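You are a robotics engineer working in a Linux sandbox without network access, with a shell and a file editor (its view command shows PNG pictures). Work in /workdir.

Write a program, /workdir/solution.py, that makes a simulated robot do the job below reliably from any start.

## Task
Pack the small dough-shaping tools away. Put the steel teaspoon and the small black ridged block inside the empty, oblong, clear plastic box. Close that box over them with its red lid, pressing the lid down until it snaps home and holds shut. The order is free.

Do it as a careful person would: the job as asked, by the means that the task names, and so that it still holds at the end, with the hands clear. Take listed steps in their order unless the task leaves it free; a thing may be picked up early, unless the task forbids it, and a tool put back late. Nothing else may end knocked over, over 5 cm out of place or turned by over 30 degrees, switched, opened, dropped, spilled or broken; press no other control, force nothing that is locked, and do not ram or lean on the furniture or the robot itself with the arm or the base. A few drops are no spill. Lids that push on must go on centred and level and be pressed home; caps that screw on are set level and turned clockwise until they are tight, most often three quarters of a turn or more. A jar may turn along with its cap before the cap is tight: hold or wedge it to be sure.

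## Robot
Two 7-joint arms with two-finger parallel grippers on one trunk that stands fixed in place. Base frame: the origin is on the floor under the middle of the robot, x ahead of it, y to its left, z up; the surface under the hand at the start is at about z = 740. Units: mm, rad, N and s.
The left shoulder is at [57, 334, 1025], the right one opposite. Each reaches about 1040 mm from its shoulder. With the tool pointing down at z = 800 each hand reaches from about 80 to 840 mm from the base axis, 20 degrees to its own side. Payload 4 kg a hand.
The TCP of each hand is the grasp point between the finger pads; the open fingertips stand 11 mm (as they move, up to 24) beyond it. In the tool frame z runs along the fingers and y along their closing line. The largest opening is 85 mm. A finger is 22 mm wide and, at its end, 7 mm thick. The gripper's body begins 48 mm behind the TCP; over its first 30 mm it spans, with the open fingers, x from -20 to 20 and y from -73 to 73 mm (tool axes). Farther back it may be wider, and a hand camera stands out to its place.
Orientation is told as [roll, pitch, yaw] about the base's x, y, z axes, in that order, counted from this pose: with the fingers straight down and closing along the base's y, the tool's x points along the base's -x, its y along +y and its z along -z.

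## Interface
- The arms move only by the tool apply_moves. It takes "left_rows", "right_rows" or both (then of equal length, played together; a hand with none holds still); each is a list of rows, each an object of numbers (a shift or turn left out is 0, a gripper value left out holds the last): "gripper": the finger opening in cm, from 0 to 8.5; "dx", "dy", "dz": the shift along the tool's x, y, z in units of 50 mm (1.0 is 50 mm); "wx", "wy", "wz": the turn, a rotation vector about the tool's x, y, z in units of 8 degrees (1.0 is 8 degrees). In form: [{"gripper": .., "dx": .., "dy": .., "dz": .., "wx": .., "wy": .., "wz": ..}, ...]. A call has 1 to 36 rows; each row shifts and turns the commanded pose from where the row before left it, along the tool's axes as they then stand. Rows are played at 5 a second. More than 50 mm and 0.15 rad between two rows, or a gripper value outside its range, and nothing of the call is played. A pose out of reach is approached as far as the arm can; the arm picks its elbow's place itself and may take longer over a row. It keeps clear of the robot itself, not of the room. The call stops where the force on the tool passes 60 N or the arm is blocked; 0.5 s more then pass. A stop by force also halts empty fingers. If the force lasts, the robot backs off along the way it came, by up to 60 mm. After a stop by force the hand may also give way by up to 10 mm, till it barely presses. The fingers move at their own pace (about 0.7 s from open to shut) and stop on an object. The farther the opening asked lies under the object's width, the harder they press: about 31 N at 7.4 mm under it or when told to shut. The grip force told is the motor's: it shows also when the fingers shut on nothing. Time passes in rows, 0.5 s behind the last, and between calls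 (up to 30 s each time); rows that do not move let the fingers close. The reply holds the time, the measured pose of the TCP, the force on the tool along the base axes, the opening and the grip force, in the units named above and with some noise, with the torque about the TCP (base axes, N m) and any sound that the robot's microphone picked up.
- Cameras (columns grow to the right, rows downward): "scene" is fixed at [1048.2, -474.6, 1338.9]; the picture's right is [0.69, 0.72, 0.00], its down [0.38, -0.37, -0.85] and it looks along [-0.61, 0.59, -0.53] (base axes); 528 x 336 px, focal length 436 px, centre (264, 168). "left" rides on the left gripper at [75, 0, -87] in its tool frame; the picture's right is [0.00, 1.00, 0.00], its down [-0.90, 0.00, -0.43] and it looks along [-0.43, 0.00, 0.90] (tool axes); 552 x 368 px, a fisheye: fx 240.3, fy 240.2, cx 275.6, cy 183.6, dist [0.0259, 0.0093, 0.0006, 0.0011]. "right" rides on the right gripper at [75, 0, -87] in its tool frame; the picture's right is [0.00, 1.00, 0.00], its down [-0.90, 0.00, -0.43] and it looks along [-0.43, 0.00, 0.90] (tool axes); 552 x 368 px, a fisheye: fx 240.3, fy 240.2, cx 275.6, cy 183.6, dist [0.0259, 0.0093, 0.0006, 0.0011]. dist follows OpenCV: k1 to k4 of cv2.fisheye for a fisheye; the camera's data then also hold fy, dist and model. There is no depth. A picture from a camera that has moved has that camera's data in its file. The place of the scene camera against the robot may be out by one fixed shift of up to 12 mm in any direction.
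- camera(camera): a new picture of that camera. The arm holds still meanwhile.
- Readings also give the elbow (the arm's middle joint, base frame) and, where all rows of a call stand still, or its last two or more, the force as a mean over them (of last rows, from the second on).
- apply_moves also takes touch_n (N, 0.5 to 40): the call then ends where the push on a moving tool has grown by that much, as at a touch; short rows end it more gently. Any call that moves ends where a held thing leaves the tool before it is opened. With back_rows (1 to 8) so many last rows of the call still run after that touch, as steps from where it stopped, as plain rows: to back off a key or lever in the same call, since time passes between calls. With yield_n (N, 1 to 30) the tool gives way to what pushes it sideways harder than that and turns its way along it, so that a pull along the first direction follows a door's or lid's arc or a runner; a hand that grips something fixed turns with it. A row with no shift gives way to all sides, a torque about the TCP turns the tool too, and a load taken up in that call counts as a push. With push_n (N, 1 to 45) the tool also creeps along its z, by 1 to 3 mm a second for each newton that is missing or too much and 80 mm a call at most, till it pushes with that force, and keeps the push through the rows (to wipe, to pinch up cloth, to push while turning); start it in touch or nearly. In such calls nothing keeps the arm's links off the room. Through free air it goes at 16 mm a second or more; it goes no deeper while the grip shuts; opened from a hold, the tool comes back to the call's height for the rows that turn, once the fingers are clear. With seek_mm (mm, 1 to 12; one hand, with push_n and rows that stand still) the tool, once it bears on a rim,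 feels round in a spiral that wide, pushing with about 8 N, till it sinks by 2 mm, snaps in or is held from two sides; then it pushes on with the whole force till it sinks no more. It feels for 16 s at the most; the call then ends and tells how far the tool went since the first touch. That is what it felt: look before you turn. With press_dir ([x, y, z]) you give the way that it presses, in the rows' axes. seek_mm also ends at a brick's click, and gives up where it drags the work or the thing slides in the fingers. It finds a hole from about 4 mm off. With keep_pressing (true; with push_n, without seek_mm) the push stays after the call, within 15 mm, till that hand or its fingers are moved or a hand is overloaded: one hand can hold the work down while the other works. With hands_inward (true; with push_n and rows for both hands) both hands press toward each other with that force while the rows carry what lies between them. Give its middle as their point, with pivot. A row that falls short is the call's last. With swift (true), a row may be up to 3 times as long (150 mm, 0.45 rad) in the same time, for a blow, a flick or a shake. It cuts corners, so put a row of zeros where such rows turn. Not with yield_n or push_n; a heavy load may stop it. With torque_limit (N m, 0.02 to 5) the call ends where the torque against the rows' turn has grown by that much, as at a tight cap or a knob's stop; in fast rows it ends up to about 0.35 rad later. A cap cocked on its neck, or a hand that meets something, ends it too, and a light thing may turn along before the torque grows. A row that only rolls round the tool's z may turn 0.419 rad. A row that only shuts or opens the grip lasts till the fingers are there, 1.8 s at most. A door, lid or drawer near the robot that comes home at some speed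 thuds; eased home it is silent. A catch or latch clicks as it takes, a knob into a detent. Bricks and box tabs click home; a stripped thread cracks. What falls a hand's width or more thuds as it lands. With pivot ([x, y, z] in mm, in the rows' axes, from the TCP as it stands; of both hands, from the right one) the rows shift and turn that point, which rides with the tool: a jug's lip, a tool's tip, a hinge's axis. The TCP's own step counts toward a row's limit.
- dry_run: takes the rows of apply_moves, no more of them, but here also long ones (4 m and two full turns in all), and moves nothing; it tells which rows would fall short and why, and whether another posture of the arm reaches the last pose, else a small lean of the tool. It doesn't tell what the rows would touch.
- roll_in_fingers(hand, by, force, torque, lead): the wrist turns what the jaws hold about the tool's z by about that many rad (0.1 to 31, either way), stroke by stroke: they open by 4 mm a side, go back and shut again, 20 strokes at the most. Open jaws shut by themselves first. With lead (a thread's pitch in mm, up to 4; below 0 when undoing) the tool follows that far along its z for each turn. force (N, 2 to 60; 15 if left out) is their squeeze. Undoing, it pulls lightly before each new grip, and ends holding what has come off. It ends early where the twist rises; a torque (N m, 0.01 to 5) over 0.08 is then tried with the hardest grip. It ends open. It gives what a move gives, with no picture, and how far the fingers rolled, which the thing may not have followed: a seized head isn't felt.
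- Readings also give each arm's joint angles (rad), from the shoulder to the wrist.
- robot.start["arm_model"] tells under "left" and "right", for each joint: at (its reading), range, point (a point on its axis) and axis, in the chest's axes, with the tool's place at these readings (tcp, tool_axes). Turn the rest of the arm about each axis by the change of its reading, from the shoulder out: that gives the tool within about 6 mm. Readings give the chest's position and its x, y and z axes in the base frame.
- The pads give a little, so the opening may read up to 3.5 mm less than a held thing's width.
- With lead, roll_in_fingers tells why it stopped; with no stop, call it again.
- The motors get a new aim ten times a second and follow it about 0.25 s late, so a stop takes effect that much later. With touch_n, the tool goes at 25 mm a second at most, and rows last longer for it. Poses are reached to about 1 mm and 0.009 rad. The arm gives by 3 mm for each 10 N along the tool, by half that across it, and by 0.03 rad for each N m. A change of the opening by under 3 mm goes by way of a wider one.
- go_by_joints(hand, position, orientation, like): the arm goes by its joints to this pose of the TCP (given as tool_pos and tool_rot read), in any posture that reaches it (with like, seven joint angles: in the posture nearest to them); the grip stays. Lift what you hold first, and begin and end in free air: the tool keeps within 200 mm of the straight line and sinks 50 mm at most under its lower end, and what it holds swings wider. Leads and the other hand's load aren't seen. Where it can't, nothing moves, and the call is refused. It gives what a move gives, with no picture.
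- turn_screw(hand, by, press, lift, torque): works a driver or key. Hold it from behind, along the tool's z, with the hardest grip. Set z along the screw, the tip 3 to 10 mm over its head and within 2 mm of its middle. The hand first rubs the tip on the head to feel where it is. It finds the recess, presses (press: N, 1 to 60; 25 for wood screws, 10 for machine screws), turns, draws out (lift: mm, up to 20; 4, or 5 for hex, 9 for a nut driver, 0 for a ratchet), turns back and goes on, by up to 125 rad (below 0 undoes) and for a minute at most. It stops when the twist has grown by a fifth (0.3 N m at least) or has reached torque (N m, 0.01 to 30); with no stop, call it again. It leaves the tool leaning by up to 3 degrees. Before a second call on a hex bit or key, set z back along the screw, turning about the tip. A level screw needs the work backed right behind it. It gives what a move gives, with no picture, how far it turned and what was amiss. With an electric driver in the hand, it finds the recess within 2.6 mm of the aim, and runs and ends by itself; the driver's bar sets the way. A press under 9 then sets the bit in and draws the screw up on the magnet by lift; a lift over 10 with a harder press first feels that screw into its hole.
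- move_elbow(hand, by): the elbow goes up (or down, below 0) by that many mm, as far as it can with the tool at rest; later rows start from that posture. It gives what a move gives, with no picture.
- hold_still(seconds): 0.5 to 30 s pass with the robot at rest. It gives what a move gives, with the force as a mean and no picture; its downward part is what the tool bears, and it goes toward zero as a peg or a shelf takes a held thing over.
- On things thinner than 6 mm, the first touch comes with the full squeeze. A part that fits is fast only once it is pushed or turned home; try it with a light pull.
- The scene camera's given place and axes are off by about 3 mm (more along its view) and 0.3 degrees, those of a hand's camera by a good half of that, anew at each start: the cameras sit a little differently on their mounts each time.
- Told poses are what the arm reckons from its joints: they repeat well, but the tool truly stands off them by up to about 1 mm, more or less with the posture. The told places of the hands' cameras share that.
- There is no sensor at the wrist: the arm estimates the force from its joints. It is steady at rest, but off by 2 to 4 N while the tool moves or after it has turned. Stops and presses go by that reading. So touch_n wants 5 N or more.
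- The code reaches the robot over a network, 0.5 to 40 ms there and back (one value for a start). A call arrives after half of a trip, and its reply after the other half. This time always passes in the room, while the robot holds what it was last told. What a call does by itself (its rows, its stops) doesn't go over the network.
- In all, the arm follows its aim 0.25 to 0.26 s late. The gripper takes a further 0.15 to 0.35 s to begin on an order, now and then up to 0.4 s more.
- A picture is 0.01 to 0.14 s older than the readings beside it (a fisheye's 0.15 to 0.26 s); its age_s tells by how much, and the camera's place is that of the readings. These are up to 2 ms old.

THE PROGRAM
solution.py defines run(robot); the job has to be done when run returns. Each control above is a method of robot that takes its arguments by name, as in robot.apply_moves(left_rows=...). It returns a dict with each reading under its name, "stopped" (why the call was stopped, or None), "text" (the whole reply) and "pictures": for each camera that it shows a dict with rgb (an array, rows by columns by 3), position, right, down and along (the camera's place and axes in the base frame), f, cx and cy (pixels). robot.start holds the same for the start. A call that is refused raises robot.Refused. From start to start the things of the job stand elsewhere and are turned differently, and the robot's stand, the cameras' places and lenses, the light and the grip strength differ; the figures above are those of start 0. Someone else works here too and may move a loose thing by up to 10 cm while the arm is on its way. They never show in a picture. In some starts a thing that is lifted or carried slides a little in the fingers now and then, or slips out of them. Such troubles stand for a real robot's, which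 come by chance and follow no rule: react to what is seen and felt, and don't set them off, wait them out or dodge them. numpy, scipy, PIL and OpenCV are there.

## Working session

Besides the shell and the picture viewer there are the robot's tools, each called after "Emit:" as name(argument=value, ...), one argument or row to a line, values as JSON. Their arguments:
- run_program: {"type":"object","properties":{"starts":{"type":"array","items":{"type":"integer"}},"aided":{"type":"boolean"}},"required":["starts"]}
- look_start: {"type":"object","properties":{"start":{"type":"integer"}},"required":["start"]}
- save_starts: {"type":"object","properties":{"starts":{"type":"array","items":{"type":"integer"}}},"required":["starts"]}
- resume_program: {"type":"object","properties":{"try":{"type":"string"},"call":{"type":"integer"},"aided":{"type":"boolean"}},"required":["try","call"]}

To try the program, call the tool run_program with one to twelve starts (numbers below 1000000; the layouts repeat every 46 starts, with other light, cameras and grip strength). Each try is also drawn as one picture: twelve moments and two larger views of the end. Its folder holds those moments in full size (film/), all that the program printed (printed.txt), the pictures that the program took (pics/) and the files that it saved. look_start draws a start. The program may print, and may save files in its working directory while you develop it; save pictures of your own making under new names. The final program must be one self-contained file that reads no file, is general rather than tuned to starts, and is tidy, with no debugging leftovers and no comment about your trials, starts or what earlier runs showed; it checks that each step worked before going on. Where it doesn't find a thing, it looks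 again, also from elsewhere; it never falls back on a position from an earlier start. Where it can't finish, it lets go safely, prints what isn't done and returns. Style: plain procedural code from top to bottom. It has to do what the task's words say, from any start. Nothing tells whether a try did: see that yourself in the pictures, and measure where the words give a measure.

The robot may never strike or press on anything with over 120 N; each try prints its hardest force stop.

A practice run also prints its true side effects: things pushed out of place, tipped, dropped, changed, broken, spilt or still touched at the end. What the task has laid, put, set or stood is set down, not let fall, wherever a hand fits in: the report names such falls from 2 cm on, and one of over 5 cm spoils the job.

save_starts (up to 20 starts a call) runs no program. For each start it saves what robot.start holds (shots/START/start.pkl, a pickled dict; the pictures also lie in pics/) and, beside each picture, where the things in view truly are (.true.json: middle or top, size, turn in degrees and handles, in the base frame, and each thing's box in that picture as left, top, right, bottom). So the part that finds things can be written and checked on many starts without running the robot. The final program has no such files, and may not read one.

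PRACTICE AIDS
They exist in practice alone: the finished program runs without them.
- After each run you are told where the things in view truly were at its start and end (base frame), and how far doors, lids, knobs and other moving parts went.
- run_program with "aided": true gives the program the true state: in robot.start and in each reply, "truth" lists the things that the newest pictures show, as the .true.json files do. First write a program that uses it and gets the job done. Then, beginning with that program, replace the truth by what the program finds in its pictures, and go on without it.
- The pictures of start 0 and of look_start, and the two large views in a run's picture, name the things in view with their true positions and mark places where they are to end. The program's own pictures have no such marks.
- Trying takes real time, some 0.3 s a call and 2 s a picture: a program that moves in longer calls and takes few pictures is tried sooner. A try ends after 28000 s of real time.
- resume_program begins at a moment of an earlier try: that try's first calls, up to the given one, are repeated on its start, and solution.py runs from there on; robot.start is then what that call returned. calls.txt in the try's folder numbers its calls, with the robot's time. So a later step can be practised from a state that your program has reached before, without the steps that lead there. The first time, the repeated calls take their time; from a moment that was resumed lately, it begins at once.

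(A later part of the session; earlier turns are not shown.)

```bash
cd /workdir && cat parts/f_plan.py parts/g_task.py
```

```text
# ---------------------------------------------------------------- planning

def footprint(kind, pose, margin=0.0):
    length, width, radius = SHAPE[kind]
    points = outline(length + 2 * margin, width + 2 * margin, radius + margin, 40)[0]
    return pose[0] + points @ turn(UP * yaw_of(pose))[:, :2].T


def gap(kind, pose, points):
    """How far points lie outside a thing's footprint (below 0: inside it)."""
    length, width, radius = SHAPE[kind]
    local = np.abs((points - pose[0]) @ turn(UP * yaw_of(pose))[:, :2]) - [length / 2 - radius, width / 2 - radius]
    return np.linalg.norm(np.maximum(local, 0), axis=-1) + np.minimum(local.max(-1), 0) - radius


def collides(pose, opening, things, margin=3.0):
    """Would the gripper touch one of these things? It may reach into the box."""
    points = pose[0] + gripper_points(opening) @ pose[1].T
    for kind, place in things.items():
        top = RIM + 12 if kind == "lid" and lid_leans() else place[0][2] + TOP[kind] - HEIGHT[kind]
        low = points[points[:, 2] < top + margin]
        distance = gap(kind, place, low)
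        if kind == "box":
            distance = np.maximum(distance, -distance - 4 - 0.14 * (RIM - low[:, 2]))
        if np.any(distance < margin):
            return True
    return False


def lid_is_on():
    return state["things"]["lid"][0][2] > RIM - 15


def lid_leans():
    """Has the lid come to lean against the box?"""
    things = state["things"]
    return not lid_is_on() and gap("box", things["box"], footprint("lid", things["lid"])).min() < -8


def others(kind):
    """The things that stand apart from this one."""
    together = {kind, "box"} if kind == "lid" and lid_is_on() else {kind}
    return {name: pose for name, pose in state["things"].items() if name not in together}


def distance_from(hand, pose):
    return np.hypot(*(pose[0] - shoulder(hand))[:2])


def nearest_hand(kind):
    return min(HANDS, key=lambda hand: distance_from(hand, state["things"][kind]))


def pinch_pose(kind, pose, pitch, flip, ground):
    """The fingers on the block's ends or across the spoon's handle, their tips just above the ground."""
    azimuth = yaw_of(pose) + np.pi * flip + (np.pi / 2 if kind == "block" else 0.0)
    axes = tool_axes(azimuth, pitch, azimuth)
    tips = np.r_[pose[0][:2], ground + 1.5 + 11 * abs(np.sin(pitch))]
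    return tips - tip_length(GRIP[kind][1]) * axes[:, 2], axes


def taking_pose(hand, kind, pitch, flip):
    pose = pinch_pose(kind, state["things"][kind], pitch, flip, TABLE)
    return pose if reachable(hand, pose) and not collides(pose, GRIP[kind][0], others(kind)) else None


def laying_pose(hand, kind, pitch, flip):
    """The most upright pose that lays a tool in the box, or None."""
    box = state["things"]["box"]
    ground = FLOOR + (13 if state["packed"] or kind == "spoon" else 0)
    if kind == "block":
        leans, shifts = (0.0, 0.09, 0.17, 0.25), [(0, 0, 0), (0, 8, 0), (0, -8, 0), (12, 0, 0), (-12, 0, 0)]
    else:
        leans, shifts = (0.0, 0.09, 0.17), [(0, 0, 1), (0, 0, 4), (0, 0, 7)]
    position, axes = pinch_pose(kind, box, pitch, flip, ground)
    tips = position + tip_length(GRIP[kind][1]) * axes[:, 2]
    for lean, shift in itertools.product(leans, shifts):
        swing = turn(np.cross(heading(bearing(hand, box[0])), UP) * lean)
        pose = tips + swing @ (position - tips) + box[1] @ shift + UP * 20 * lean, swing @ axes
        if reachable(hand, raised(pose, RIM + 5 - ground)) and not collides(pose, GRIP[kind][2], {"box": box}):
            return pose
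    return None


def packing_plan(kind):
    """The easiest (hand, pitch, flip on the table, flip in the box) to pack a thing, or None."""
    plans = []
    for hand, pitch, flip, box_flip in itertools.product(HANDS, PITCHES, (0, 1), (0, 1)):
        poses = taking_pose(hand, kind, pitch, flip), laying_pose(hand, kind, pitch, box_flip)
        if None not in poses:
            level = pinch_pose(kind, state["things"]["box"], pitch, box_flip, FLOOR)
            lean = Rotation.from_matrix(level[1].T @ poses[1][1]).magnitude()
            cost = abs(pitch) + 2 * lean + 0.05 * sum(abs(wrist_roll(hand, pose)) for pose in poses)
            plans.append((cost, hand, pitch, flip, box_flip))
    return min(plans)[1:] if plans else None


def tab_pose(lid, distance):
    """The hand square to the lid, at that distance from its middle on the tab's side."""
    return compose(lid, (np.array([-distance, 0, 10]), LID_IN_HAND[1]))


def can_take_lid(hand, lid, spare=0.0):
    poses = [tab_pose(lid, 87), tab_pose(lid, 106)]
    return (all(reachable(hand, raised(pose, 20), spare) for pose in poses)
            and not any(collides(pose, GRIP["lid"][0], others("lid"), 3 + spare) for pose in poses))


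def hook_poses(direction, in_hand=LID_IN_HAND):
    """The lid goes down nose up before the box, hooks its near end and swings level over it."""
    hook = np.array([-82, 0, -8.5])
    stages = [(-22, 25, 22), (-22, -4, 22)] + [(2 + 4 * s, -4 - 2.5 * s, 22 * (1 - s)) for s in np.linspace(0, 1, 11)]
    poses = []
    for ahead, height, tilt in stages:
        axes = turn(UP * direction) @ turn([0, -np.radians(tilt), 0])
        middle = state["things"]["box"][0] + heading(direction) * (ahead - 81) + UP * height - axes @ hook
        poses.append(compose((middle, axes), inverse(in_hand)))
    return poses


def hook_direction(hand):
    """The way along the box in which this hand can put the lid on, or None."""
    box = state["things"]["box"]
    direction = yaw_of(box) + np.pi * (np.cos(yaw_of(box) - bearing(hand, box[0])) < 0)
    return direction if reachable(hand, hook_poses(direction)[-1]) else None


def side_views(hand, direction):
    """Poses from which the camera sees the box past the held lid, with the lid over the table; the handiest first."""
    poses = [view_pose(hand, state["things"]["box"][0], 235, direction + spin, (-0.25, side, 1))
             for spin in np.radians([0, 30, -30, 60, -60, 90, -90]) for side in (1.0, -1.0)]
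    poses = [pose for pose in poses if pose and pose[1][2, 2] < -0.97 and on_table(
        footprint("lid", compose(pose, LID_IN_HAND), 30.0)).all()]
    return sorted(poses, key=lambda pose: np.linalg.norm(pose[0] - state["aim"][hand][0])
                  + 200 * abs(wrap(swing_and_azimuth(pose[1])[1] - direction)))


def hands_for(kind):
    """The hands that can bring a thing into or onto the box where it stands."""
    if kind == "lid":
        return [hand for hand in HANDS if hook_direction(hand) is not None]
    return [hand for hand in HANDS
            if any(laying_pose(hand, kind, pitch, flip) for pitch in PITCHES for flip in (0, 1))]


def on_table(points, overhang=0.0):
    return (points[..., 0] > near_edge() - overhang) & (points[..., 1] > -420) & (points[..., 1] < 600)


def has_room(kind, shifts):
    """For each shift of a thing: would it lie on bare table there, clear of the others?"""
    edge = footprint(kind, state["things"][kind], 6.0)
    points = edge + shifts[..., None, :]
    overhang = -15.0 if kind in TOOLS else 12.0
    room = on_table(points, overhang).sum(-1) >= on_table(edge, overhang).sum()
    for name, pose in others(kind).items():
        room &= gap(name, pose, points).min(-1) > min(8.0, gap(name, pose, edge).min() - 0.5)
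    chart = state["chart"]
    cells = np.moveaxis((points[..., :2] - chart["corner"]) / chart["cell"], -1, 0)
    taken = on_table(points, -10.0) & (ndimage.map_coordinates(chart["bare"], cells, order=1) < 0.3)
    for name, pose in state["things"].items():
        taken &= gap(name, pose, points) > 25
    return room & (taken.sum(-1) <= 2)


def pressing_plan(kind, shift):
    """The most upright (hand, pose, opening) to press on a thing and slide it that far, or None."""
    centre, axes = state["things"][kind]
    trailing = -shift / max(np.linalg.norm(shift), 1.0)
    point, opening = {"block": (centre + 6 * UP, 0.0), "spoon": (centre + 46 * axes[:, 0] - 4 * UP, 0.0),
                      "lid": (centre + 5.5 * UP + 18 * trailing * lid_is_on(), 40.0 * shift.any())}[kind]
    tips = block_points((-11, -opening / 2 - 8, tip_length(opening)), (11, opening / 2 + 8, tip_length(opening)), 99)
    steps = np.linspace(0, 1, 2 + int(np.linalg.norm(shift) / 25))
    for lean, hand, aside in itertools.product(np.radians(np.arange(0, 65, 4)), HANDS, (0, 0.4, -0.4)):
        towards = bearing(hand, point) + aside
        tool = tool_axes(towards, lean, towards)
        corners = tips @ tool.T
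        position = point - corners[corners[:, 2] < corners[:, 2].min() + 1].mean(0)
        if (all(reachable(hand, (position + shift * s + UP * 30, tool)) for s in (0, 1))
                and not any(collides((position + shift * s, tool), opening, others(kind)) for s in steps)):
            return hand, (position, tool), opening
    return None


def carrying_plan(shift):
    """The most upright (hand, pose) to pinch a wall of the box and carry it that far, or None."""
    spots = [(x, y, 0.0) for x in (0, 35, -35) for y in (41, -41)]
    spots += [(x, y, np.pi / 2) for y in (0, 12, -12) for x in (77, -77)]
    walls = [compose(state["things"]["box"], (np.array([x, y, 0]), turn(UP * yaw))) for x, y, yaw in spots]
    for pitch, sign, wall, hand, flip in itertools.product(np.arange(0, 1.2, 0.16), (1, -1), walls, HANDS, (0, 1)):
        pose = pinch_pose("box", wall, sign * pitch, flip, RIM - min(26, 35 - 15 * pitch))
        if (all(reachable(hand, (pose[0] + shift * s + UP * 30, pose[1])) for s in (0, 1))
                and not collides(pose, GRIP["box"][0], state["things"], 1.0)):
            return hand, pose
    return None


def shortest_shift(kind, suits, detour):
    """The shortest straight shift of a thing to a place that suits, or None.

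    With `detour` it may instead be the first leg of a way round what lies between.
    """
    centre, axes = state["things"][kind]
    plan = carrying_plan if kind == "box" else functools.partial(pressing_plan, kind)
    if suits((centre, axes)) or not plan(np.zeros(3)):
        return None
    shifts = np.stack(np.meshgrid(np.arange(-405, 151, 15), np.arange(-450, 451, 15), 0.0, indexing="ij"), -1)[:, :, 0]
    lengths = np.linalg.norm(shifts, axis=-1)
    room = has_room(kind, shifts)
    way_left = np.full(room.shape, np.inf)
    way_left[room] = [0.0 if suits((centre + shift, axes)) else np.inf for shift in shifts[room]]
    for _ in range(80 * detour):
        way_left = np.where(room, np.minimum(way_left, ndimage.minimum_filter(way_left, 3) + 1), np.inf)
    nearer = way_left < way_left[lengths == 0]
    for shift in shifts[nearer][np.argsort((40 * way_left + lengths)[nearer])]:
        if has_room(kind, np.outer(np.linspace(0, 1, 30), shift)).all() and plan(shift):
            return shift
    return None


def suits_taking(kind, hands, pose):
    """Could one of these hands take the thing if it lay there?"""
    if kind == "lid":
        return any(can_take_lid(hand, pose, 10.0) for hand in hands)
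    return (any(distance_from(hand, pose) < 690 for hand in hands)
            and all(gap(name, place, pose[0]) > 85 for name, place in others(kind).items()))


def suits_box(kind, hand, distance, clearance, box):
    """Would the box stand that near to the hand there, and that clear of the thing?"""
    return distance_from(hand, box) < distance and all(
        gap("box", box, footprint(name, pose)).min() > (clearance if name == kind else 30)
        for name, pose in others("box").items())


def rearranging_plan(kinds):
    """The (thing, shift) that best brings one of these things and the box into one hand's reach."""
    wishes = [(kind, functools.partial(suits_taking, kind, hands_for(kind))) for kind in kinds
              if not (kind == "lid" and lid_leans())]
    for (distance, clearance), kind in itertools.product(((705, 100), (705, 50), (735, 30)), kinds):
        wishes.append(("box", functools.partial(suits_box, kind, nearest_hand(kind), distance, clearance)))
    for hand, kind in itertools.product(HANDS, kinds):
        if not hands_for(kind):
            wishes.append(("box", functools.partial(suits_box, kind, hand, 705, 30)))
    for detour, (kind, suits) in itertools.product((False, True), wishes):
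        shift = shortest_shift(kind, suits, detour)
        if shift is not None:
            return kind, shift
    raise Setback("no hand can bring the " + " or the ".join(kinds) + " to the box")


# ---------------------------------------------------------------- handling

def touch(kind, shift):
    """Set the fingertips on a thing. Returns the hand, and its pose there."""
    plan = pressing_plan(kind, shift)
    if plan is None:
        raise Setback(f"no hand gets at the {kind}")
    hand, pose, opening = plan
    travel(hand, within_reach(hand, raised(pose, max(40.0, 845 - pose[0][2]))))
    set_opening(hand, opening)
    height = touch_down(hand, pose, 20, 10)
    if height is None or not -9 < height < 18:
        raise Setback(f"the fingertips missed the {kind}")
    return hand, raised(pose, height)


def slide(kind, shift):
    """Press on a thing with the fingertips and slide it over the table. Returns the hand."""
    hand, pose = touch(kind, shift)
    pressed = raised(pose, -4)
    move(hand, [pressed], step=4.0)
    move(hand, [(pressed[0] + shift, pressed[1])], step=8.0)
    rise(hand)
    return hand


def grip(hand, kind, pose):
    set_opening(hand, 0.0)
    state["held"] = {"hand": hand, "kind": kind, "from": pose, "in hand": compose(inverse(pose), state["things"][kind])}
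    check_hold()


def check_hold():
    hand, kind = state["held"]["hand"], state["held"]["kind"]
    width = float(reading(hand, "grip_width"))
    if not -4.5 < width - GRIP[kind][1] < 5 or reading(hand, "grasp_force") < 5:
        raise Setback(f"the {kind} is not in the grip, which reads {width:.1f} mm")


def take(hand, kind, pose):
    travel(hand, within_reach(hand, raised(pose, 80)), height=845.0)
    set_opening(hand, GRIP[kind][0])
    if (touch_down(hand, pose, 25) or 0) > 3:
        raise Setback(f"the fingers landed on the {kind}")
    grip(hand, kind, pose)


def release():
    """Open the holding hand, and note where that leaves the thing."""
    held, state["held"] = state["held"], None
    hand, kind = held["hand"], held["kind"]
    place = compose(measured(hand), held["in hand"])
    state["things"][kind] = np.r_[place[0][:2], HEIGHT[kind]], turn(UP * yaw_of(place))
    set_opening(hand, min(OPEN, max(GRIP[kind][2], float(reading(hand, "grip_width")) + 8)))


def let_go():
    """Set down what a hand holds where it came from, and raise the hands."""
    held = state["held"]
    if held:
        hand = held["hand"]
        try:
            if reading(hand, "grip_width") > 1.5 and np.linalg.norm(state["aim"][hand][0] - held["from"][0]) > 5:
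                rise(hand)
                travel(hand, within_reach(hand, raised(held["from"], 70)), step=25.0)
                touch_down(hand, held["from"], 45)
        except Setback as setback:
            print(f"While setting the {held['kind']} down: {setback}")
        release()
    for hand in HANDS:
        if state["aim"][hand][0][2] < 835:
            rise(hand)


def carry_box(shift):
    """Pinch a wall of the box and carry it, just off the table. Returns the hand."""
    hand, pose = carrying_plan(shift)
    take(hand, "box", pose)
    end = pose[0] + shift, pose[1]
    move(hand, [raised(pose, 8), raised(end, 8), end], step=8.0)
    release()
    rise(hand)
    return hand


def shift_thing(kind, shift):
    """Carry the open box, or slide another thing, and look where it has got to."""
    before = state["things"][kind]
    hand = carry_box(shift) if kind == "box" else slide(kind, shift)
    state["things"][kind] = before[0] + shift, before[1]
    with_box = kind == "box" or (kind == "lid" and lid_is_on())
    look_closely(hand, kind)
    if with_box:
        state["box shift"] += (state["things"][kind][0] - before[0]) * [1, 1, 0]


def rearrange(kinds):
    """Shift one of these things, or the box, so that one hand reaches both."""
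    kind = rearranging_plan(kinds)[0]
    if look_closely(nearest_hand(kind), kind):
        shift_thing(*rearranging_plan(kinds))


# ---------------------------------------------------------------- the job

def hover_over_box(hand, kind, pitch, flip):
    """Carry a tool over the box and look at the box again. Returns the pose that lays the tool in."""
    for back, height in ((25, 845), (40, 885), (55, 945), (40, 885)):
        pose = laying_pose(hand, kind, pitch, flip)
        if pose is None:
            raise Setback("the box is out of reach")
        behind = pose[0] - back * heading(swing_and_azimuth(pose[1])[1])
        travel(hand, within_reach(hand, (np.r_[behind[:2], height], pose[1])), height=845.0, step=25.0)
        check_hold()
        before, found = state["things"]["box"], spot("box", look(hand))
        if found is not None:
            state["things"]["box"] = found
            pose = laying_pose(hand, kind, pitch, flip)
            if pose is not None and apart(before, found) < 12:
                return pose
    raise Setback("the box is not where it was")


def put_in(kind, hand, pitch, flip, box_flip):
    """Take a tool from the table and lay it in the box."""
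    steady = look_closely(hand, kind, swing_and_azimuth(taking_pose(hand, kind, pitch, flip)[1])[1])
    pose = taking_pose(hand, kind, pitch, flip)
    if not steady or pose is None:
        return
    take(hand, kind, pose)
    rise(hand)
    pose = hover_over_box(hand, kind, pitch, box_flip)
    move(hand, [within_reach(hand, raised(pose, 840 - pose[0][2]))], step=15.0)
    height = touch_down(hand, pose, 825 - pose[0][2], 4)
    check_hold()
    if (height or 0) > 24:
        raise Setback(f"the {kind} did not go down into the box")
    release()
    rise(hand)
    check_packed(kind)


def pack_tools():
    """One round at getting the tools into the box; True once both lie there."""
    left = [kind for kind in TOOLS if kind not in state["packed"]]
    for kind in left:
        plan = packing_plan(kind)
        if plan is not None:
            put_in(kind, *plan)
            return False
    if left:
        rearrange(sorted(left, key=lambda kind: state["things"][kind][0][0]))
    return not left


def take_lid(hand):
    """Square the lid by a push on its tab, then pinch the tab's side edges."""
    lid = state["things"]["lid"]
    travel(hand, within_reach(hand, raised(tab_pose(lid, 106), 80)), height=850.0)
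    set_opening(hand, 40.0)
    if touch_down(hand, tab_pose(lid, 106), 25) is not None:
        raise Setback("the fingers met something beside the lid")
    move(hand, [tab_pose(lid, 91), tab_pose(lid, 93)], step=2.5)
    set_opening(hand, GRIP["lid"][0])
    pose = tab_pose(lid, 87.5)
    move(hand, [pose], step=2.0)
    state["things"]["lid"] = compose(pose, LID_IN_HAND)
    state["snapped"] = False
    grip(hand, "lid", pose)


def look_past_lid(hand, direction):
    """With the lid in the hand, make sure that the box still stands where it was measured."""
    views = side_views(hand, direction)[:2]
    for view in views:
        travel(hand, view, height=865.0, step=25.0)
        found = spot("box", look(hand))
        if found is not None and apart(found, state["things"]["box"]) < 14:
            return
    if views:
        raise Setback("the box is not where it was")


def lay_lid(hand):
    """Take the lid from the table and hook it onto the box."""
    things = state["things"]
    measure(hand, "box")
    measure(hand, "lid")
    direction = hook_direction(hand)
    if direction is None or not can_take_lid(hand, things["lid"]):
        return
    take_lid(hand)
    state["lid from"] = hand, state["held"]["from"]
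    first_sight = lid_in_hand(hand)
    if apart(first_sight, LID_IN_HAND) > 8:
        raise Setback("the fingers hold the lid askew")
    move(hand, [raised(state["aim"][hand], 20)], step=5.0)
    look_past_lid(hand, direction)
    travel(hand, raised(hook_poses(direction)[0], 25), height=865.0, step=25.0)
    check_hold()
    in_hand = compose(compose(lid_in_hand(hand), inverse(first_sight)), LID_IN_HAND)
    poses = hook_poses(direction, in_hand)
    move(hand, poses[:1], step=15.0)
    move(hand, poses[1:2], step=8.0)
    move(hand, poses[2:], step=3.0)
    check_hold()
    height = touch_down(hand, poses[-1], 0, 12)
    if height is None or height > 3:
        raise Setback("the lid does not sit on the box")
    release()
    pushed = 7 * heading(direction)  # the hook takes the box along a little
    state["box shift"] += pushed
    things["lid"] = things["box"][0] + pushed, turn(UP * direction)
    move(hand, [(poses[-1][0] - 12 * heading(direction), poses[-1][1])], step=4.0)
    rise(hand)


def press_lid():
    """Press on the middle of the lid, harder and harder. True if it snaps home."""
    hand, pose = touch("lid", np.zeros(3))
    for depth in (8, 14, 20, 26):
        follow(hand, [raised(pose, -depth)], step=3.0)
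        if state["snapped"]:
            break
    rise(hand)
    return state["snapped"]


def take_lid_off():
    """Lift a lid that sits badly off the box, and lay it back on the table."""
    hand, place = state["lid from"]
    measure(hand, "lid")
    take_lid(hand)
    state["held"]["from"] = place
    raise Setback("the lid did not snap")


def shut_box():
    """One round at shutting the box; True once the lid has snapped home."""
    if not lid_is_on():
        able = [hand for hand in hands_for("lid") if can_take_lid(hand, state["things"]["lid"])]
        if able and not lid_leans():
            lay_lid(able[-1])
        else:
            rearrange(["lid"])
    elif look_closely(nearest_hand("lid"), "lid") and lid_is_on():
        if press_lid():
            return True
        take_lid_off()
    return False


def return_box():
    """One round at sliding the shut box back to where it stood; True once it is there."""
    distance = np.linalg.norm(state["box shift"])
    if distance < 25:
        return True
    if look_closely(nearest_hand("lid"), "lid"):
        shift_thing("lid", -state["box shift"] * (1 - 10 / distance))
    return False


def run(robot):
    chest = np.array(robot.start["chest position"])
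    state.update({"robot": robot, "reply": robot.start, "things": {}, "packed": [], "held": None, "snapped": False,
                  "tint": {}, "box shift": np.zeros(3), "busy": set(HANDS), "opening": dict.fromkeys(HANDS, OPEN),
                  "shoulder": {hand: chest + robot.start["arm_model"][hand]["point"][1] for hand in HANDS}})
    state["aim"] = {hand: measured(hand) for hand in HANDS}
    steps = [("finding the things", lambda: survey(["box", "lid", "spoon", "block"])),
             ("putting the spoon and the block in the box", pack_tools),
             ("shutting the box", shut_box),
             ("sliding the box back", return_box)]
    for name, step in steps:
        unsure = False
        for _ in range(20):
            try:
                if unsure and name != steps[0][0]:
                    take_stock()
                unsure = False
                if step():
                    break
            except (Setback, robot.Refused) as setback:
                print(f"While {name}: {setback}")
                let_go()
                unsure = True
        else:
            print("Not done:", name)
            break
    for hand in list(state["busy"]):
        rest(hand)
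```

```bash
cd /workdir && cat dev/debug_tail.py dev/faults.py dev/resume.sh dev/data.py dev/evalset.py dev/t_tool.py dev/show_c.py dev/show_layers.py; ls runs | tail -40
```

```text
# ================================================================ DEBUG WRAPPER
import json, time, pickle
np.set_printoptions(precision=1, suppress=True, linewidth=200)
_N = {'block': 'small ridged block', 'spoon': 'teaspoon', 'lid': 'lid', 'box': 'food box'}
_T = {}; _LOG = []
def _truth(r):
    for t in r.get('truth') or []:
        if 'centre' in t: _T[t['name']] = t
def _err(kind, pose):
    t = _T.get(_N[kind])
    if pose is None or t is None: return f"{kind} None (true {t and t['centre']})"
    m = 360 if kind in ('spoon', 'lid') else 180
    return f"{kind} at {pose[0]} yaw {np.degrees(yaw_of(pose)):.0f} err {(pose[0]-t['centre'])[:2]} {(np.degrees(yaw_of(pose))-t['yaw']+m/2)%m-m/2:.1f} truez {t['centre'][2]} tilt {t['tilt']}"
class _R:
    def __init__(s, r): s.r = r; s.start = r.start; s.Refused = r.Refused; s.n = 0; _truth(r.start)
    def __getattr__(s, name):
        f = getattr(s.r, name)
        def g(**kw):
            s.n += 1
            r = f(**kw); _truth(r)
            heard = [l for l in r['text'].split('\n') if 'heard' in l or 'sound' in l]
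            h = 'left' if 'left_rows' in kw else 'right'
            if r.get('stopped') or heard: print(f"      #{s.n} t={r.get('clock')} {h} stop={str(r['stopped']).replace('the force on the tool changed by as much as was asked','TOUCH').split(';')[0][11:90]} {heard} F={r[h+'_contact_force']} w={r[h+'_grip_width']}")
            if name == 'camera':
                h = kw['camera']
                _LOG.append(dict(n=s.n, hand=h, truth=dict(_T), pos=list(reading(h,'tool_pos')), rot=list(reading(h,'tool_rot')), width=float(reading(h,'grip_width')), held=state['held'] and [state['held']['kind'], state['held']['in hand'][0].tolist(), state['held']['in hand'][1].tolist()], things={k: [v[0].tolist(), v[1].tolist()] for k, v in state['things'].items()}))
                json.dump(_LOG, open('log.json', 'w'))
            return r
        return g
def _wrap(name, after):
    f = globals()[name]
    def g(*a, **k):
        r = f(*a, **k); after(r, *a, **k); return r
    globals()[name] = g
def _p(*a): print(f"  #{state['robot'].n}", *a)
_wrap('survey', lambda r, kinds: [_p('survey', _err(k, state['things'][k])) for k in kinds] + [_p('edge', near_edge())])
_wrap('spot', lambda r, kind, p: _p('spot', _err(kind, r)))
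_wrap('measure', lambda r, hand, kind: _p('MEASURE', hand, _err(kind, state['things'][kind])))
_wrap('packing_plan', lambda r, kind: r and _p('plan', kind, r))
_wrap('rearranging_plan', lambda r, kinds: _p('rearrange', kinds, r))
_wrap('lid_in_hand', lambda r, hand: _p('in hand', r[0], np.degrees(Rotation.from_matrix(r[1]@LID_IN_HAND[1].T).as_rotvec()), 'F', reading(hand,'contact_force'), 'dz %.1f'%(measured(hand)[0][2]-state['aim'][hand][0][2]), 'lid z %.1f'%compose(measured(hand),r)[0][2], _err('lid',compose(measured(hand),r))))
_wrap('shift_thing', lambda r, kind, s: _p('shifted', kind, s, 'box shift', state['box shift']))
_wrap('touch', lambda r, kind, s: _p('touch', kind, r[0], 'lean %.0f' % np.degrees(np.arccos(min(1,-r[1][1][2, 2])))))
_wrap('touch_down', lambda r, hand, *a: _p('touch_down', r, 'z %.1f' % measured(hand)[0][2], 'w', reading(hand, 'grip_width')))
_wrap('grip', lambda r, hand, kind, p: _p('grip', hand, kind, reading(hand, 'grip_width')))
_wrap('shut_box', lambda r: lid_leans() and _p('LEANS'))
_wrap('shows_in_box', lambda r, kind, p: _p('in box', kind, r))
import builtins
_OUT = []
def print(*a):
    line = ' '.join(str(x) for x in a); _OUT.append(line); open('trace.txt', 'a').write(line + '\n')
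    if not line.startswith('  ') or 'left the tool' in line or 'thud' in line: builtins.print(line.strip()[:200])
def _flush(): pass
_run = run
def run(robot):
    t0 = time.process_time()
    _run(_R(robot))
    _flush()
    print('END clock', state['reply'].get('clock'), 'calls', state['robot'].n, 'cpu %.0f' % (time.process_time() - t0))


# ================================================================ FAULT INJECTION (practice only)
_FAULTS = os_faults = FAULTLIST
_rng = None; _F = {}
_run2 = run
def run(robot):
    global _rng
    _rng = np.random.default_rng(int(robot.start['pictures']['scene']['rgb'][::7, ::7].sum()) + SEED)
    _F.update(name=_FAULTS[_rng.integers(len(_FAULTS))], left=1, u=_rng.random())
    _run2(robot)
def _offset(kind, lo, hi):
    a, d = _rng.uniform(0, 2*np.pi), _rng.uniform(lo, hi)
    v = heading(a) * d; p = state['things'][kind]
    state['things'][kind] = p[0] + v, p[1]
    _F['left'] -= 1; print(f"FAULT #{state['robot'].n} {_F['name']}: {kind} believed off by {v @ p[1]} (own axes)")
_play = play
def play(hand, rows, **o):
    h = state['held']
    if _F['left'] and h and _F['name'].startswith('drop ' + h['kind']) and len(rows) > 1 and measured(hand)[0][2] > 785:
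        goal = state['aim'][hand]; now = measured(hand)
        d = [gap('box', state['things']['box'], compose((now[0] + (goal[0]-now[0])*s, goal[1] if s > .5 else now[1]), h['in hand'])[0]) for s in np.linspace(0, 1, len(rows))]
        limit = {'rim': -30 + 45*_F['u'], 'near': -30 + 80*_F['u'], 'far': 60 + 150*_F['u']}[_F['name'].split()[2]]
        hit = [i for i, v in enumerate(d) if v < limit]
        if hit:
            i = max(0, hit[0] - 1); rows = [dict(r) for r in rows]; rows[i]['gripper'] = min(8.5, GRIP[h['kind']][1]/10 + 2.5)
            _F['left'] -= 1; print(f"FAULT #{state['robot'].n} {_F['name']} at gap {d[hit[0]]:.0f}")
            _play(hand, rows[:i+3], **o); _play(hand, [{}]*3); _play(hand, [{'gripper': 0}])
            state['aim'][hand] = measured(hand)
            return 'the held thing left the tool (injected)'
    return _play(hand, rows, **o)
_hover = hover_over_box
def hover_over_box(hand, kind, pitch, flip):
    pose = _hover(hand, kind, pitch, flip)
    if _F['left'] and _F['name'] == 'box off ' + kind:
        before = state['things']['box'][0]; _offset('box', 25, 100)
        return pose[0] + state['things']['box'][0] - before, pose[1]
    return pose
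_past = look_past_lid
def look_past_lid(hand, direction):
    _past(hand, direction)
    if _F['left'] and _F['name'] == 'box off lid': _offset('box', 15, 100)
    if _F['left'] and _F['name'] == 'box nudged lid': _offset('box', 5, 14)
_take_lid = take_lid
def take_lid(hand):
    if _F['left'] and _F['name'] == 'lid off': _offset('lid', 10, 70)
    return _take_lid(hand)
_take = take
def take(hand, kind, pose):
    if _F['left'] and _F['name'] == kind + ' off':
        before = state['things'][kind][0]; _offset(kind, 12, 50); pose = pose[0] + state['things'][kind][0] - before, pose[1]
    return _take(hand, kind, pose)
_shut = shut_box
def shut_box():
    if _F['name'].endswith('rim') and 'lid' not in _F['name']:
        look(nearest_hand('box'))
        print('PACKED', {k: (_T[_N[k]]['centre'], _T[_N[k]]['yaw'], _T[_N[k]]['tilt']) for k in ('spoon', 'block', 'box')}); state['box shift'] *= 0; return True
    return _shut()
#!/bin/bash
# dev/resume.sh "['spoon']" "[-150,-46,0]"  : debug build that starts with these packed and this box shift
cd /workdir; ./build.sh debug
cat >> solution.py <<PY

_survey0 = survey
def survey(kinds):
    if len(kinds) == 4:
        state['packed'] = list($1); state['box shift'] = np.array($2, float); state['opening'] = dict.fromkeys(HANDS)
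        kinds = [k for k in kinds if k not in state['packed']]
    return _survey0(kinds)
PY
import sys,glob,json,os,numpy as np,cv2
sys.path.insert(0,'/workdir/dev')
from cam import load
def lib():
    src=''.join(open(f).read() for f in sorted(glob.glob('/workdir/parts/*.py')))
    open('/tmp/sol_lib.py','w').write(src)
    sys.path.insert(0,'/tmp')
    import importlib, sol_lib
    importlib.reload(sol_lib)
    return sol_lib
def runs():
    return sorted(glob.glob('/workdir/runs/01[234]_start*'),key=lambda p:int(p.split('start')[-1]))
def pics(run):
    log=json.load(open(run+'/log.json'))
    fs=[f for f in sorted(glob.glob(run+'/pics/*.png')) if '/000_' not in f]
    out=[]
    for e,f in zip(log,fs):
        p=load(f); p['file']=f; p['tag']=e['tag']; p['hand']=e['hand']; p['truth']=log[-1]['truth']; p['truth_now']=e['truth']
        p['pose']=(np.array(e['tool'][0]),np.array(e['tool'][1]))
        out.append(p)
    return out
import sys; sys.path.insert(0,'/workdir/dev')
from data import *
from scipy.spatial.transform import Rotation
N={'block':'small ridged block','spoon':'teaspoon','lid':'lid','box':'food box'}
def load_run(L,run):
    log=json.load(open(run+'/log.json')); L.state['tint']={}
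    fs=[f for f in sorted(glob.glob(run+'/pics/*.png'),key=lambda f:int(os.path.basename(f).split('_')[0])) if '/000_' not in f]
    for e,f in zip(log,fs):
        if 'tool' in e: pose=(np.array(e['tool'][0]),np.array(e['tool'][1])); w=85; held=None
        else: pose=(np.array(e['pos']),Rotation.from_euler('xyz',e['rot']).as_matrix()@L.TOOL_DOWN); w=e['width']; held=e['held']
        if isinstance(held,str): continue
        p=L.prepare(e['hand'],load(f),pose,w); p['whole']=p['clear'].copy()
        if held: L.cover(p,L.BULK[held[0]],L.compose(pose,(np.array(held[1]),np.array(held[2]))))
        T=dict(log[-1]['truth']) if 'tool' in e else {}
        T.update(e['truth'])
        p.update(file=f,pose=pose,held=held,truth={k:T[n] for k,n in N.items() if n in T},tag=e.get('tag'),n=e.get('n'),hand=e['hand'],things=e.get('things'),run=os.path.basename(run))
        yield p
def all_runs(pat='0*'):
    return [r for r in sorted(glob.glob(f'/workdir/runs/{pat}_start*')) if os.path.exists(r+'/log.json') and int(os.path.basename(r)[:3])>=12 and os.path.basename(r)[:3] not in ('015','016','017')]
import sys,time; sys.path.insert(0,'/workdir/dev')
from evalset import *
from multiprocessing import Pool
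import pickle
cv2.setNumThreads(1)
L=lib()
def job(r):
    out=[]; P=list(load_run(L,r)); edge=P[5]['truth']['lid']['centre'][0]-178 if 'lid' in P[5]['truth'] else P[-1]['truth']['lid']['centre'][0]-178
    L.near_edge=lambda:edge
    for p in P[:40]:
        T=p['truth']
        if p['held'] or not p['things'] or len(T)<4 or T['lid']['centre'][2]>780: continue
        L.state['things']={k:(np.r_[T[k]['centre'][:2],L.HEIGHT[k]],L.turn(L.UP*np.radians(T[k]['yaw']))) for k in ('box','lid')}
        for k in L.TOOLS:
            c=np.array(T[k]['centre']); inside=L.gap('box',L.state['things']['box'],c)<0 or k not in p['things']
            d=np.linalg.norm(p['position']-c)
            if d>320: continue
            area=((c[0]-220,c[0]+220),(c[1]-220,c[1]+220))
            sc,pl=L.search(k,p,area,747.); m=360 if k=='spoon' else 180
            e=np.full(3,999.) if pl is None else np.r_[(pl[:2]-c[:2])@L.turn(L.UP*np.radians(T[k]['yaw']))[:2,:2],(np.degrees(pl[2])-T[k]['yaw']+m/2)%m-m/2]
            seen=L.under(L.layers(p,747.,area),'seen',[np.r_[c[:2],np.radians(T[k]['yaw'])]],L.outline(L.SHAPE[k][0]+30,60,14)[0]).mean()
            out.append(dict(id=p['run'][:3]+'_'+p['run'][9:]+':'+str(p['n']),k=k,sc=sc,e=e,inside=inside,d=d,seen=seen))
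    return out
if __name__=='__main__':
    with Pool(2) as P: R=sum(P.map(job,all_runs(*sys.argv[1:]),1),[])
    for k in L.TOOLS:
        Q=[r for r in R if r['k']==k]; ok=lambda r:np.hypot(*r['e'][:2])<14 and abs(r['e'][2])<15
        f=lambda r:f"{r['id']} {r['sc']:.2f} {np.round(r['e'],0)}"
        print(k,len(Q),'false top:',' | '.join(f(r) for r in sorted((r for r in Q if not ok(r) or r['inside']),key=lambda r:-r['sc'])[:5]))
        C=[r for r in Q if not r['inside'] and r['d']<225 and r['seen']>0.98]
        print('  close low:',' | '.join(f(r) for r in sorted(C,key=lambda r:r['sc'])[:6]))
        E=np.array([r['e'] for r in C if ok(r)]); print('  n',len(C),'mean',E.mean(0).round(1),'sd',E.std(0).round(1),'max',np.abs(E).max(0).round(1))
# usage: show_c.py centrekind half run_start:n ...  crops round a thing's true place, spoon's true middle marked
import sys; sys.path.insert(0,'/workdir/dev')
from evalset import *
L=lib(); ims=[]; kind=sys.argv[1]; half=int(sys.argv[2])
for a in sys.argv[3:]:
    run,n=a.split(':')[:2]; run=run.replace('_','_start')
    P=list(load_run(L,'/workdir/runs/'+run)); p=min(P,key=lambda p:abs(p['n']-int(n)))
    c=np.array(p['truth'][kind]['centre']) if a.count(':')==1 else np.r_[eval(a.split(':')[2]),747.]
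    u,v=L.project(p,c).astype(int); im=cv2.copyMakeBorder(p['rgb'][:,:,::-1].copy(),half,half,half,half,0)[max(v,0):v+2*half,max(u,0):u+2*half]
    im=cv2.resize(im,(300,300),interpolation=cv2.INTER_CUBIC); cv2.putText(im,a.split(':')[0]+':'+str(p['n']),(3,12),0,0.45,(0,255,255)); ims.append(im)
while len(ims)%4: ims.append(ims[0]*0)
cv2.imwrite('/tmp/m.png',np.vstack([np.hstack(ims[i:i+4]) for i in range(0,len(ims),4)]))
# usage: show_layers.py kind run:n ...
import sys; sys.path.insert(0,'/workdir/dev')
from evalset import *
L=lib(); rows=[]; kind=sys.argv[1]
for a in sys.argv[2:]:
    run,n=a.split(':')
    p=[p for p in load_run(L,'/workdir/runs/'+run) if p['n']==int(n)][0]
    x,y,z=p['truth'][kind]['centre']; area=((x-130,x+130),(y-130,y+130)); h=L.HEIGHT[kind]
    v=L.layers(p,h,area); c,_=L.plan_view(p,h,area)
    ims=[np.clip(np.exp(c)-4,0,255).astype(np.uint8)[:,:,::-1]]+[np.dstack([(v[k]*255).astype(np.uint8)]*3) for k in ({'box':('seen','rim','grey','wood','pale'),'lid':('seen','red','grey','wood','thing')}.get(kind,('seen','steel','thing','wood','grey')))]
    rows.append(cv2.resize(np.hstack(ims),None,fx=1.6,fy=1.6)); print(a,p['wood'],p['mat'])
cv2.imwrite('/tmp/m.png',np.vstack(rows))
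028_start47
028_start48
028_start49
028_start50
028_start51
028_start52
028_start53
028_start54
028_start55
028_start56
028_start67
028_start69
029_start49
030_start57
030_start58
030_start59
030_start60
030_start61
030_start62
030_start63
030_start64
030_start65
030_start66
030_start68
030_start70
031_start100
031_start106
031_start107
031_start110
031_start112
031_start113
031_start115
031_start116
031_start92
031_start93
031_start97
031_start99
032_start106
033_start106
034_start106
```

```bash
cd /workdir && python dev/show_c.py box 130 031_97:51 031_110:71 031_99:49 031_100:51 031_112:110 031_113:90 031_106:30 031_107:60 && for s in 97 99 100 110 112 113 106; do echo "== $s"; grep -n -A14 FAULT runs/031_start$s/trace.txt | cut -c1-170; done
```

```text
== 97
20:FAULT #40 drop spoon rim at gap -27
21-While putting the spoon and the block in the box: the left hand stopped short: the held thing left the tool (injected)
22-  #47 spot lid at [ 730.  -221.3  753. ] yaw -90 err [-0.  -1.3] -0.0 truez 753.0 tilt 3
23-  #51 spot box at [736.3  84.  801. ] yaw 28 err [1.3 3. ] 0.4 truez 770.0 tilt 0
24-  #53 spot spoon None (true [715.0, 89.0, 777.0])
25-  #55 spot spoon None (true [715.0, 89.0, 777.0])
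26-  #57 spot spoon None (true [715.0, 89.0, 777.0])
27-  #84 survey spoon at [969.1 567.5 747. ] yaw 29 err [254.1 478.5] -0.8 truez 777.0 tilt 29
28-  #84 edge 556.0
29-  #84 rearrange ['spoon'] ('spoon', array([-240.,  -75.,    0.]))
30-  #87 spot spoon None (true [715.0, 89.0, 777.0])
31-  #89 spot spoon at [971.6 565.4 747. ] yaw 28 err [256.6 476.4] -1.9 truez 777.0 tilt 29
32-  #89 rearrange ['spoon'] ('spoon', array([-240.,  -75.,    0.]))
33-      #93 t=160.8 left stop=row 5 (left hand): TOUCH [] F=[0.5, 1.8, 2.2] w=0.0
34-  #93 touch_down 14.527790609934755 z 780.2 w 0.0
== 99
20:FAULT #40 drop spoon rim at gap -37
21-While putting the spoon and the block in the box: the left hand stopped short: the held thing left the tool (injected)
22-  #47 spot lid at [ 683.2 -269.9  753. ] yaw -90 err [3.2 0.1] -0.2 truez 753.0 tilt 3
23-  #49 spot box at [653.  -39.8 801. ] yaw 119 err [3.  1.2] 0.4 truez 770.0 tilt 0
24-  #51 spot spoon None (true [626.0, 12.0, 792.0])
25-  #53 spot spoon None (true [626.0, 12.0, 792.0])
26-  #55 spot spoon None (true [626.0, 12.0, 792.0])
27-  #69 survey spoon at [940.  526.9 747. ] yaw 26 err [314.  514.9] -97.0 truez 792.0 tilt 15
28-  #69 edge 506.0
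29-  #69 rearrange ['spoon'] ('spoon', array([-210.,  -30.,    0.]))
30-  #71 spot spoon None (true [626.0, 12.0, 792.0])
31-  #73 spot spoon at [934.6 515.  747. ] yaw 24 err [308.6 503. ] -99.0 truez 792.0 tilt 15
32-  #73 rearrange ['spoon'] ('spoon', array([-195.,  -60.,    0.]))
33-      #77 t=133.1 left stop=row 5 (left hand): TOUCH [] F=[-0.3, 0.5, 1.8] w=0.0
34-  #77 touch_down 21.924585255177817 z 790.0 w 0.0
== 100
20:FAULT #40 drop spoon rim at gap 1
21-While putting the spoon and the block in the box: the left hand stopped short: the held thing left the tool (injected)
22-  #47 spot lid at [ 681.7 -217.5  753. ] yaw -90 err [1.7 2.5] 0.3 truez 753.0 tilt 3
23-  #51 spot box at [580.9 252.7 801. ] yaw 132 err [-1.1 -0.3] -0.0 truez 770.0 tilt 0
24-  #53 spot spoon None (true [649.0, 266.0, 786.0])
25-  #55 spot spoon None (true [649.0, 266.0, 786.0])
26-  #57 spot spoon None (true [649.0, 266.0, 786.0])
27-  #71 survey spoon at [996.8 592.7 747. ] yaw 11 err [347.8 326.7] -157.2 truez 786.0 tilt 39
28-  #71 edge 504.0
29-While putting the spoon and the block in the box: no hand can bring the spoon to the box
30-  #74 spot lid at [ 682.1 -216.9  753. ] yaw -89 err [2.1 3.1] 0.9 truez 753.0 tilt 3
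31-  #77 spot box at [580.6 252.2 801. ] yaw 132 err [-1.4 -0.8] -0.0 truez 770.0 tilt 0
32-  #79 spot spoon None (true [649.0, 266.0, 786.0])
33-  #81 spot spoon at [969.6 583.7 747. ] yaw -166 err [320.6 317.7] 26.2 truez 786.0 tilt 39
34-  #81 rearrange ['spoon'] ('spoon', array([-240.,  -90.,    0.]))
== 110
28:FAULT #62 drop spoon rim at gap -24
29-While putting the spoon and the block in the box: the left hand stopped short: the held thing left the tool (injected)
30-  #69 spot lid at [ 728.4 -267.7  753. ] yaw -90 err [-1.6  2.3] -0.2 truez 753.0 tilt 3
31-  #71 spot box at [705.2 -52.5 801. ] yaw 14 err [-2.8  1.5] -0.6 truez 770.0 tilt 0
32-  #73 spot spoon None (true [716.0, -35.0, 776.0])
33-  #75 spot spoon None (true [716.0, -35.0, 776.0])
34-  #77 spot spoon None (true [716.0, -35.0, 776.0])
35-  #104 survey spoon at [978.9 513.7 747. ] yaw 27 err [262.9 548.7] -162.9 truez 776.0 tilt 31
36-  #104 edge 554.0
37-  #104 rearrange ['spoon'] ('spoon', array([-240.,  -60.,    0.]))
38-  #107 spot spoon None (true [716.0, -35.0, 776.0])
39-  #109 spot spoon at [979.9 514.9 747. ] yaw 25 err [263.9 549.9] -164.6 truez 776.0 tilt 31
40-  #109 rearrange ['spoon'] ('spoon', array([-240.,  -60.,    0.]))
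41-      #113 t=195.0 left stop=row 6 (left hand): TOUCH [] F=[-1.2, 2.7, 3.5] w=0.0
42-  #113 touch_down 14.127790609934664 z 779.8 w 0.0
== 112
42:FAULT #99 drop spoon rim at gap -15
43-While putting the spoon and the block in the box: the left hand stopped short: the held thing left the tool (injected)
44-  #106 spot lid at [ 729.8 -221.1  753. ] yaw -90 err [-0.2 -1.1] 0.1 truez 753.0 tilt 3
45-  #110 spot box at [691.2  11.4 801. ] yaw 108 err [-0.8 -1.6] 0.3 truez 770.0 tilt 0
46-  #112 spot spoon None (true [667.0, 111.0, 786.0])
47-  #114 spot spoon None (true [667.0, 111.0, 786.0])
48-  #116 spot spoon None (true [667.0, 111.0, 786.0])
49-  #143 survey spoon at [969.5 558.9 747. ] yaw 28 err [302.5 447.9] -71.6 truez 786.0 tilt 42
50-  #143 edge 552.0
51-  #143 rearrange ['spoon'] ('spoon', array([-240.,  -75.,    0.]))
52-  #146 spot spoon None (true [667.0, 111.0, 786.0])
53-  #148 spot spoon at [980.4 566.8 747. ] yaw 23 err [313.4 455.8] -77.1 truez 786.0 tilt 42
54-  #148 rearrange ['spoon'] ('spoon', array([-255.,  -60.,    0.]))
55-      #152 t=255.0 left stop=row 6 (left hand): TOUCH [] F=[-3.2, 1.3, 1.4] w=0.0
56-  #152 touch_down 18.555544515862834 z 783.2 w 0.0
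== 113
34:FAULT #79 drop spoon rim at gap 1
35-While putting the spoon and the block in the box: the left hand stopped short: the held thing left the tool (injected)
36-  #86 spot lid at [ 681.4 -171.   753. ] yaw -90 err [ 1.4 -1. ] -0.0 truez 753.0 tilt 3
37-  #90 spot box at [608.   96.7 801. ] yaw 97 err [1.  1.7] -0.4 truez 770.0 tilt 0
38-  #92 spot spoon None (true [620.0, 184.0, 786.0])
39-  #94 spot spoon None (true [620.0, 184.0, 786.0])
40-  #96 spot spoon None (true [620.0, 184.0, 786.0])
41-  #110 survey spoon at [937.8 641.8 747. ] yaw 29 err [317.8 457.8] 92.3 truez 786.0 tilt 36
42-  #110 edge 504.0
43-  #110 rearrange ['spoon'] ('spoon', array([-240.,  -60.,    0.]))
44-  #112 spot spoon None (true [620.0, 184.0, 786.0])
45-  #114 spot spoon at [923.8 615.9 747. ] yaw 26 err [303.8 431.9] 89.2 truez 786.0 tilt 36
46-  #114 rearrange ['spoon'] ('spoon', array([-210.,  -90.,    0.]))
47-      #118 t=196.0 left stop=row 6 (left hand): TOUCH [] F=[-2.7, 2.6, 3.1] w=0.0
48-  #118 touch_down 12.508121953174623 z 779.9 w 0.0
== 106
10:FAULT #23 drop spoon rim at gap -13
11-While putting the spoon and the block in the box: the left hand stopped short: the held thing left the tool (injected)
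12-  #30 spot lid at [ 680.4 -218.4  753. ] yaw -90 err [0.4 1.6] -0.4 truez 753.0 tilt 3
13-  #34 spot box at [639.3 221.2 801. ] yaw 73 err [ 0.3 -0.8] -0.4 truez 770.0 tilt 0
14-  #36 spot block at [823.7   3.9 747. ] yaw 117 err [-0.3  0.9] 6.2 truez 746.0 tilt 0
15-  #38 spot spoon None (true [634.0, 223.0, 751.0])
16-  #40 spot spoon None (true [634.0, 223.0, 751.0])
17-  #42 spot spoon None (true [634.0, 223.0, 751.0])
18-  #56 survey spoon at [956.6 589.4 747. ] yaw 26 err [322.6 366.4] -38.8 truez 751.0 tilt 0
19-  #56 edge 502.0
20-  #56 rearrange ['block', 'spoon'] ('block', array([-135.,   30.,    0.]))
21-  #58 spot block at [823.    3.4 747. ] yaw 109 err [-1.   0.4] -1.8 truez 746.0 tilt 0
22-  #58 rearrange ['block', 'spoon'] ('block', array([-135.,   30.,    0.]))
23-      #62 t=118.2 left stop=row 8 (left hand): TOUCH [] F=[0.8, 0.0, 0.1] w=0.0
24-  #62 touch_down -1.1151124309276383 z 778.5 w 0.0
```

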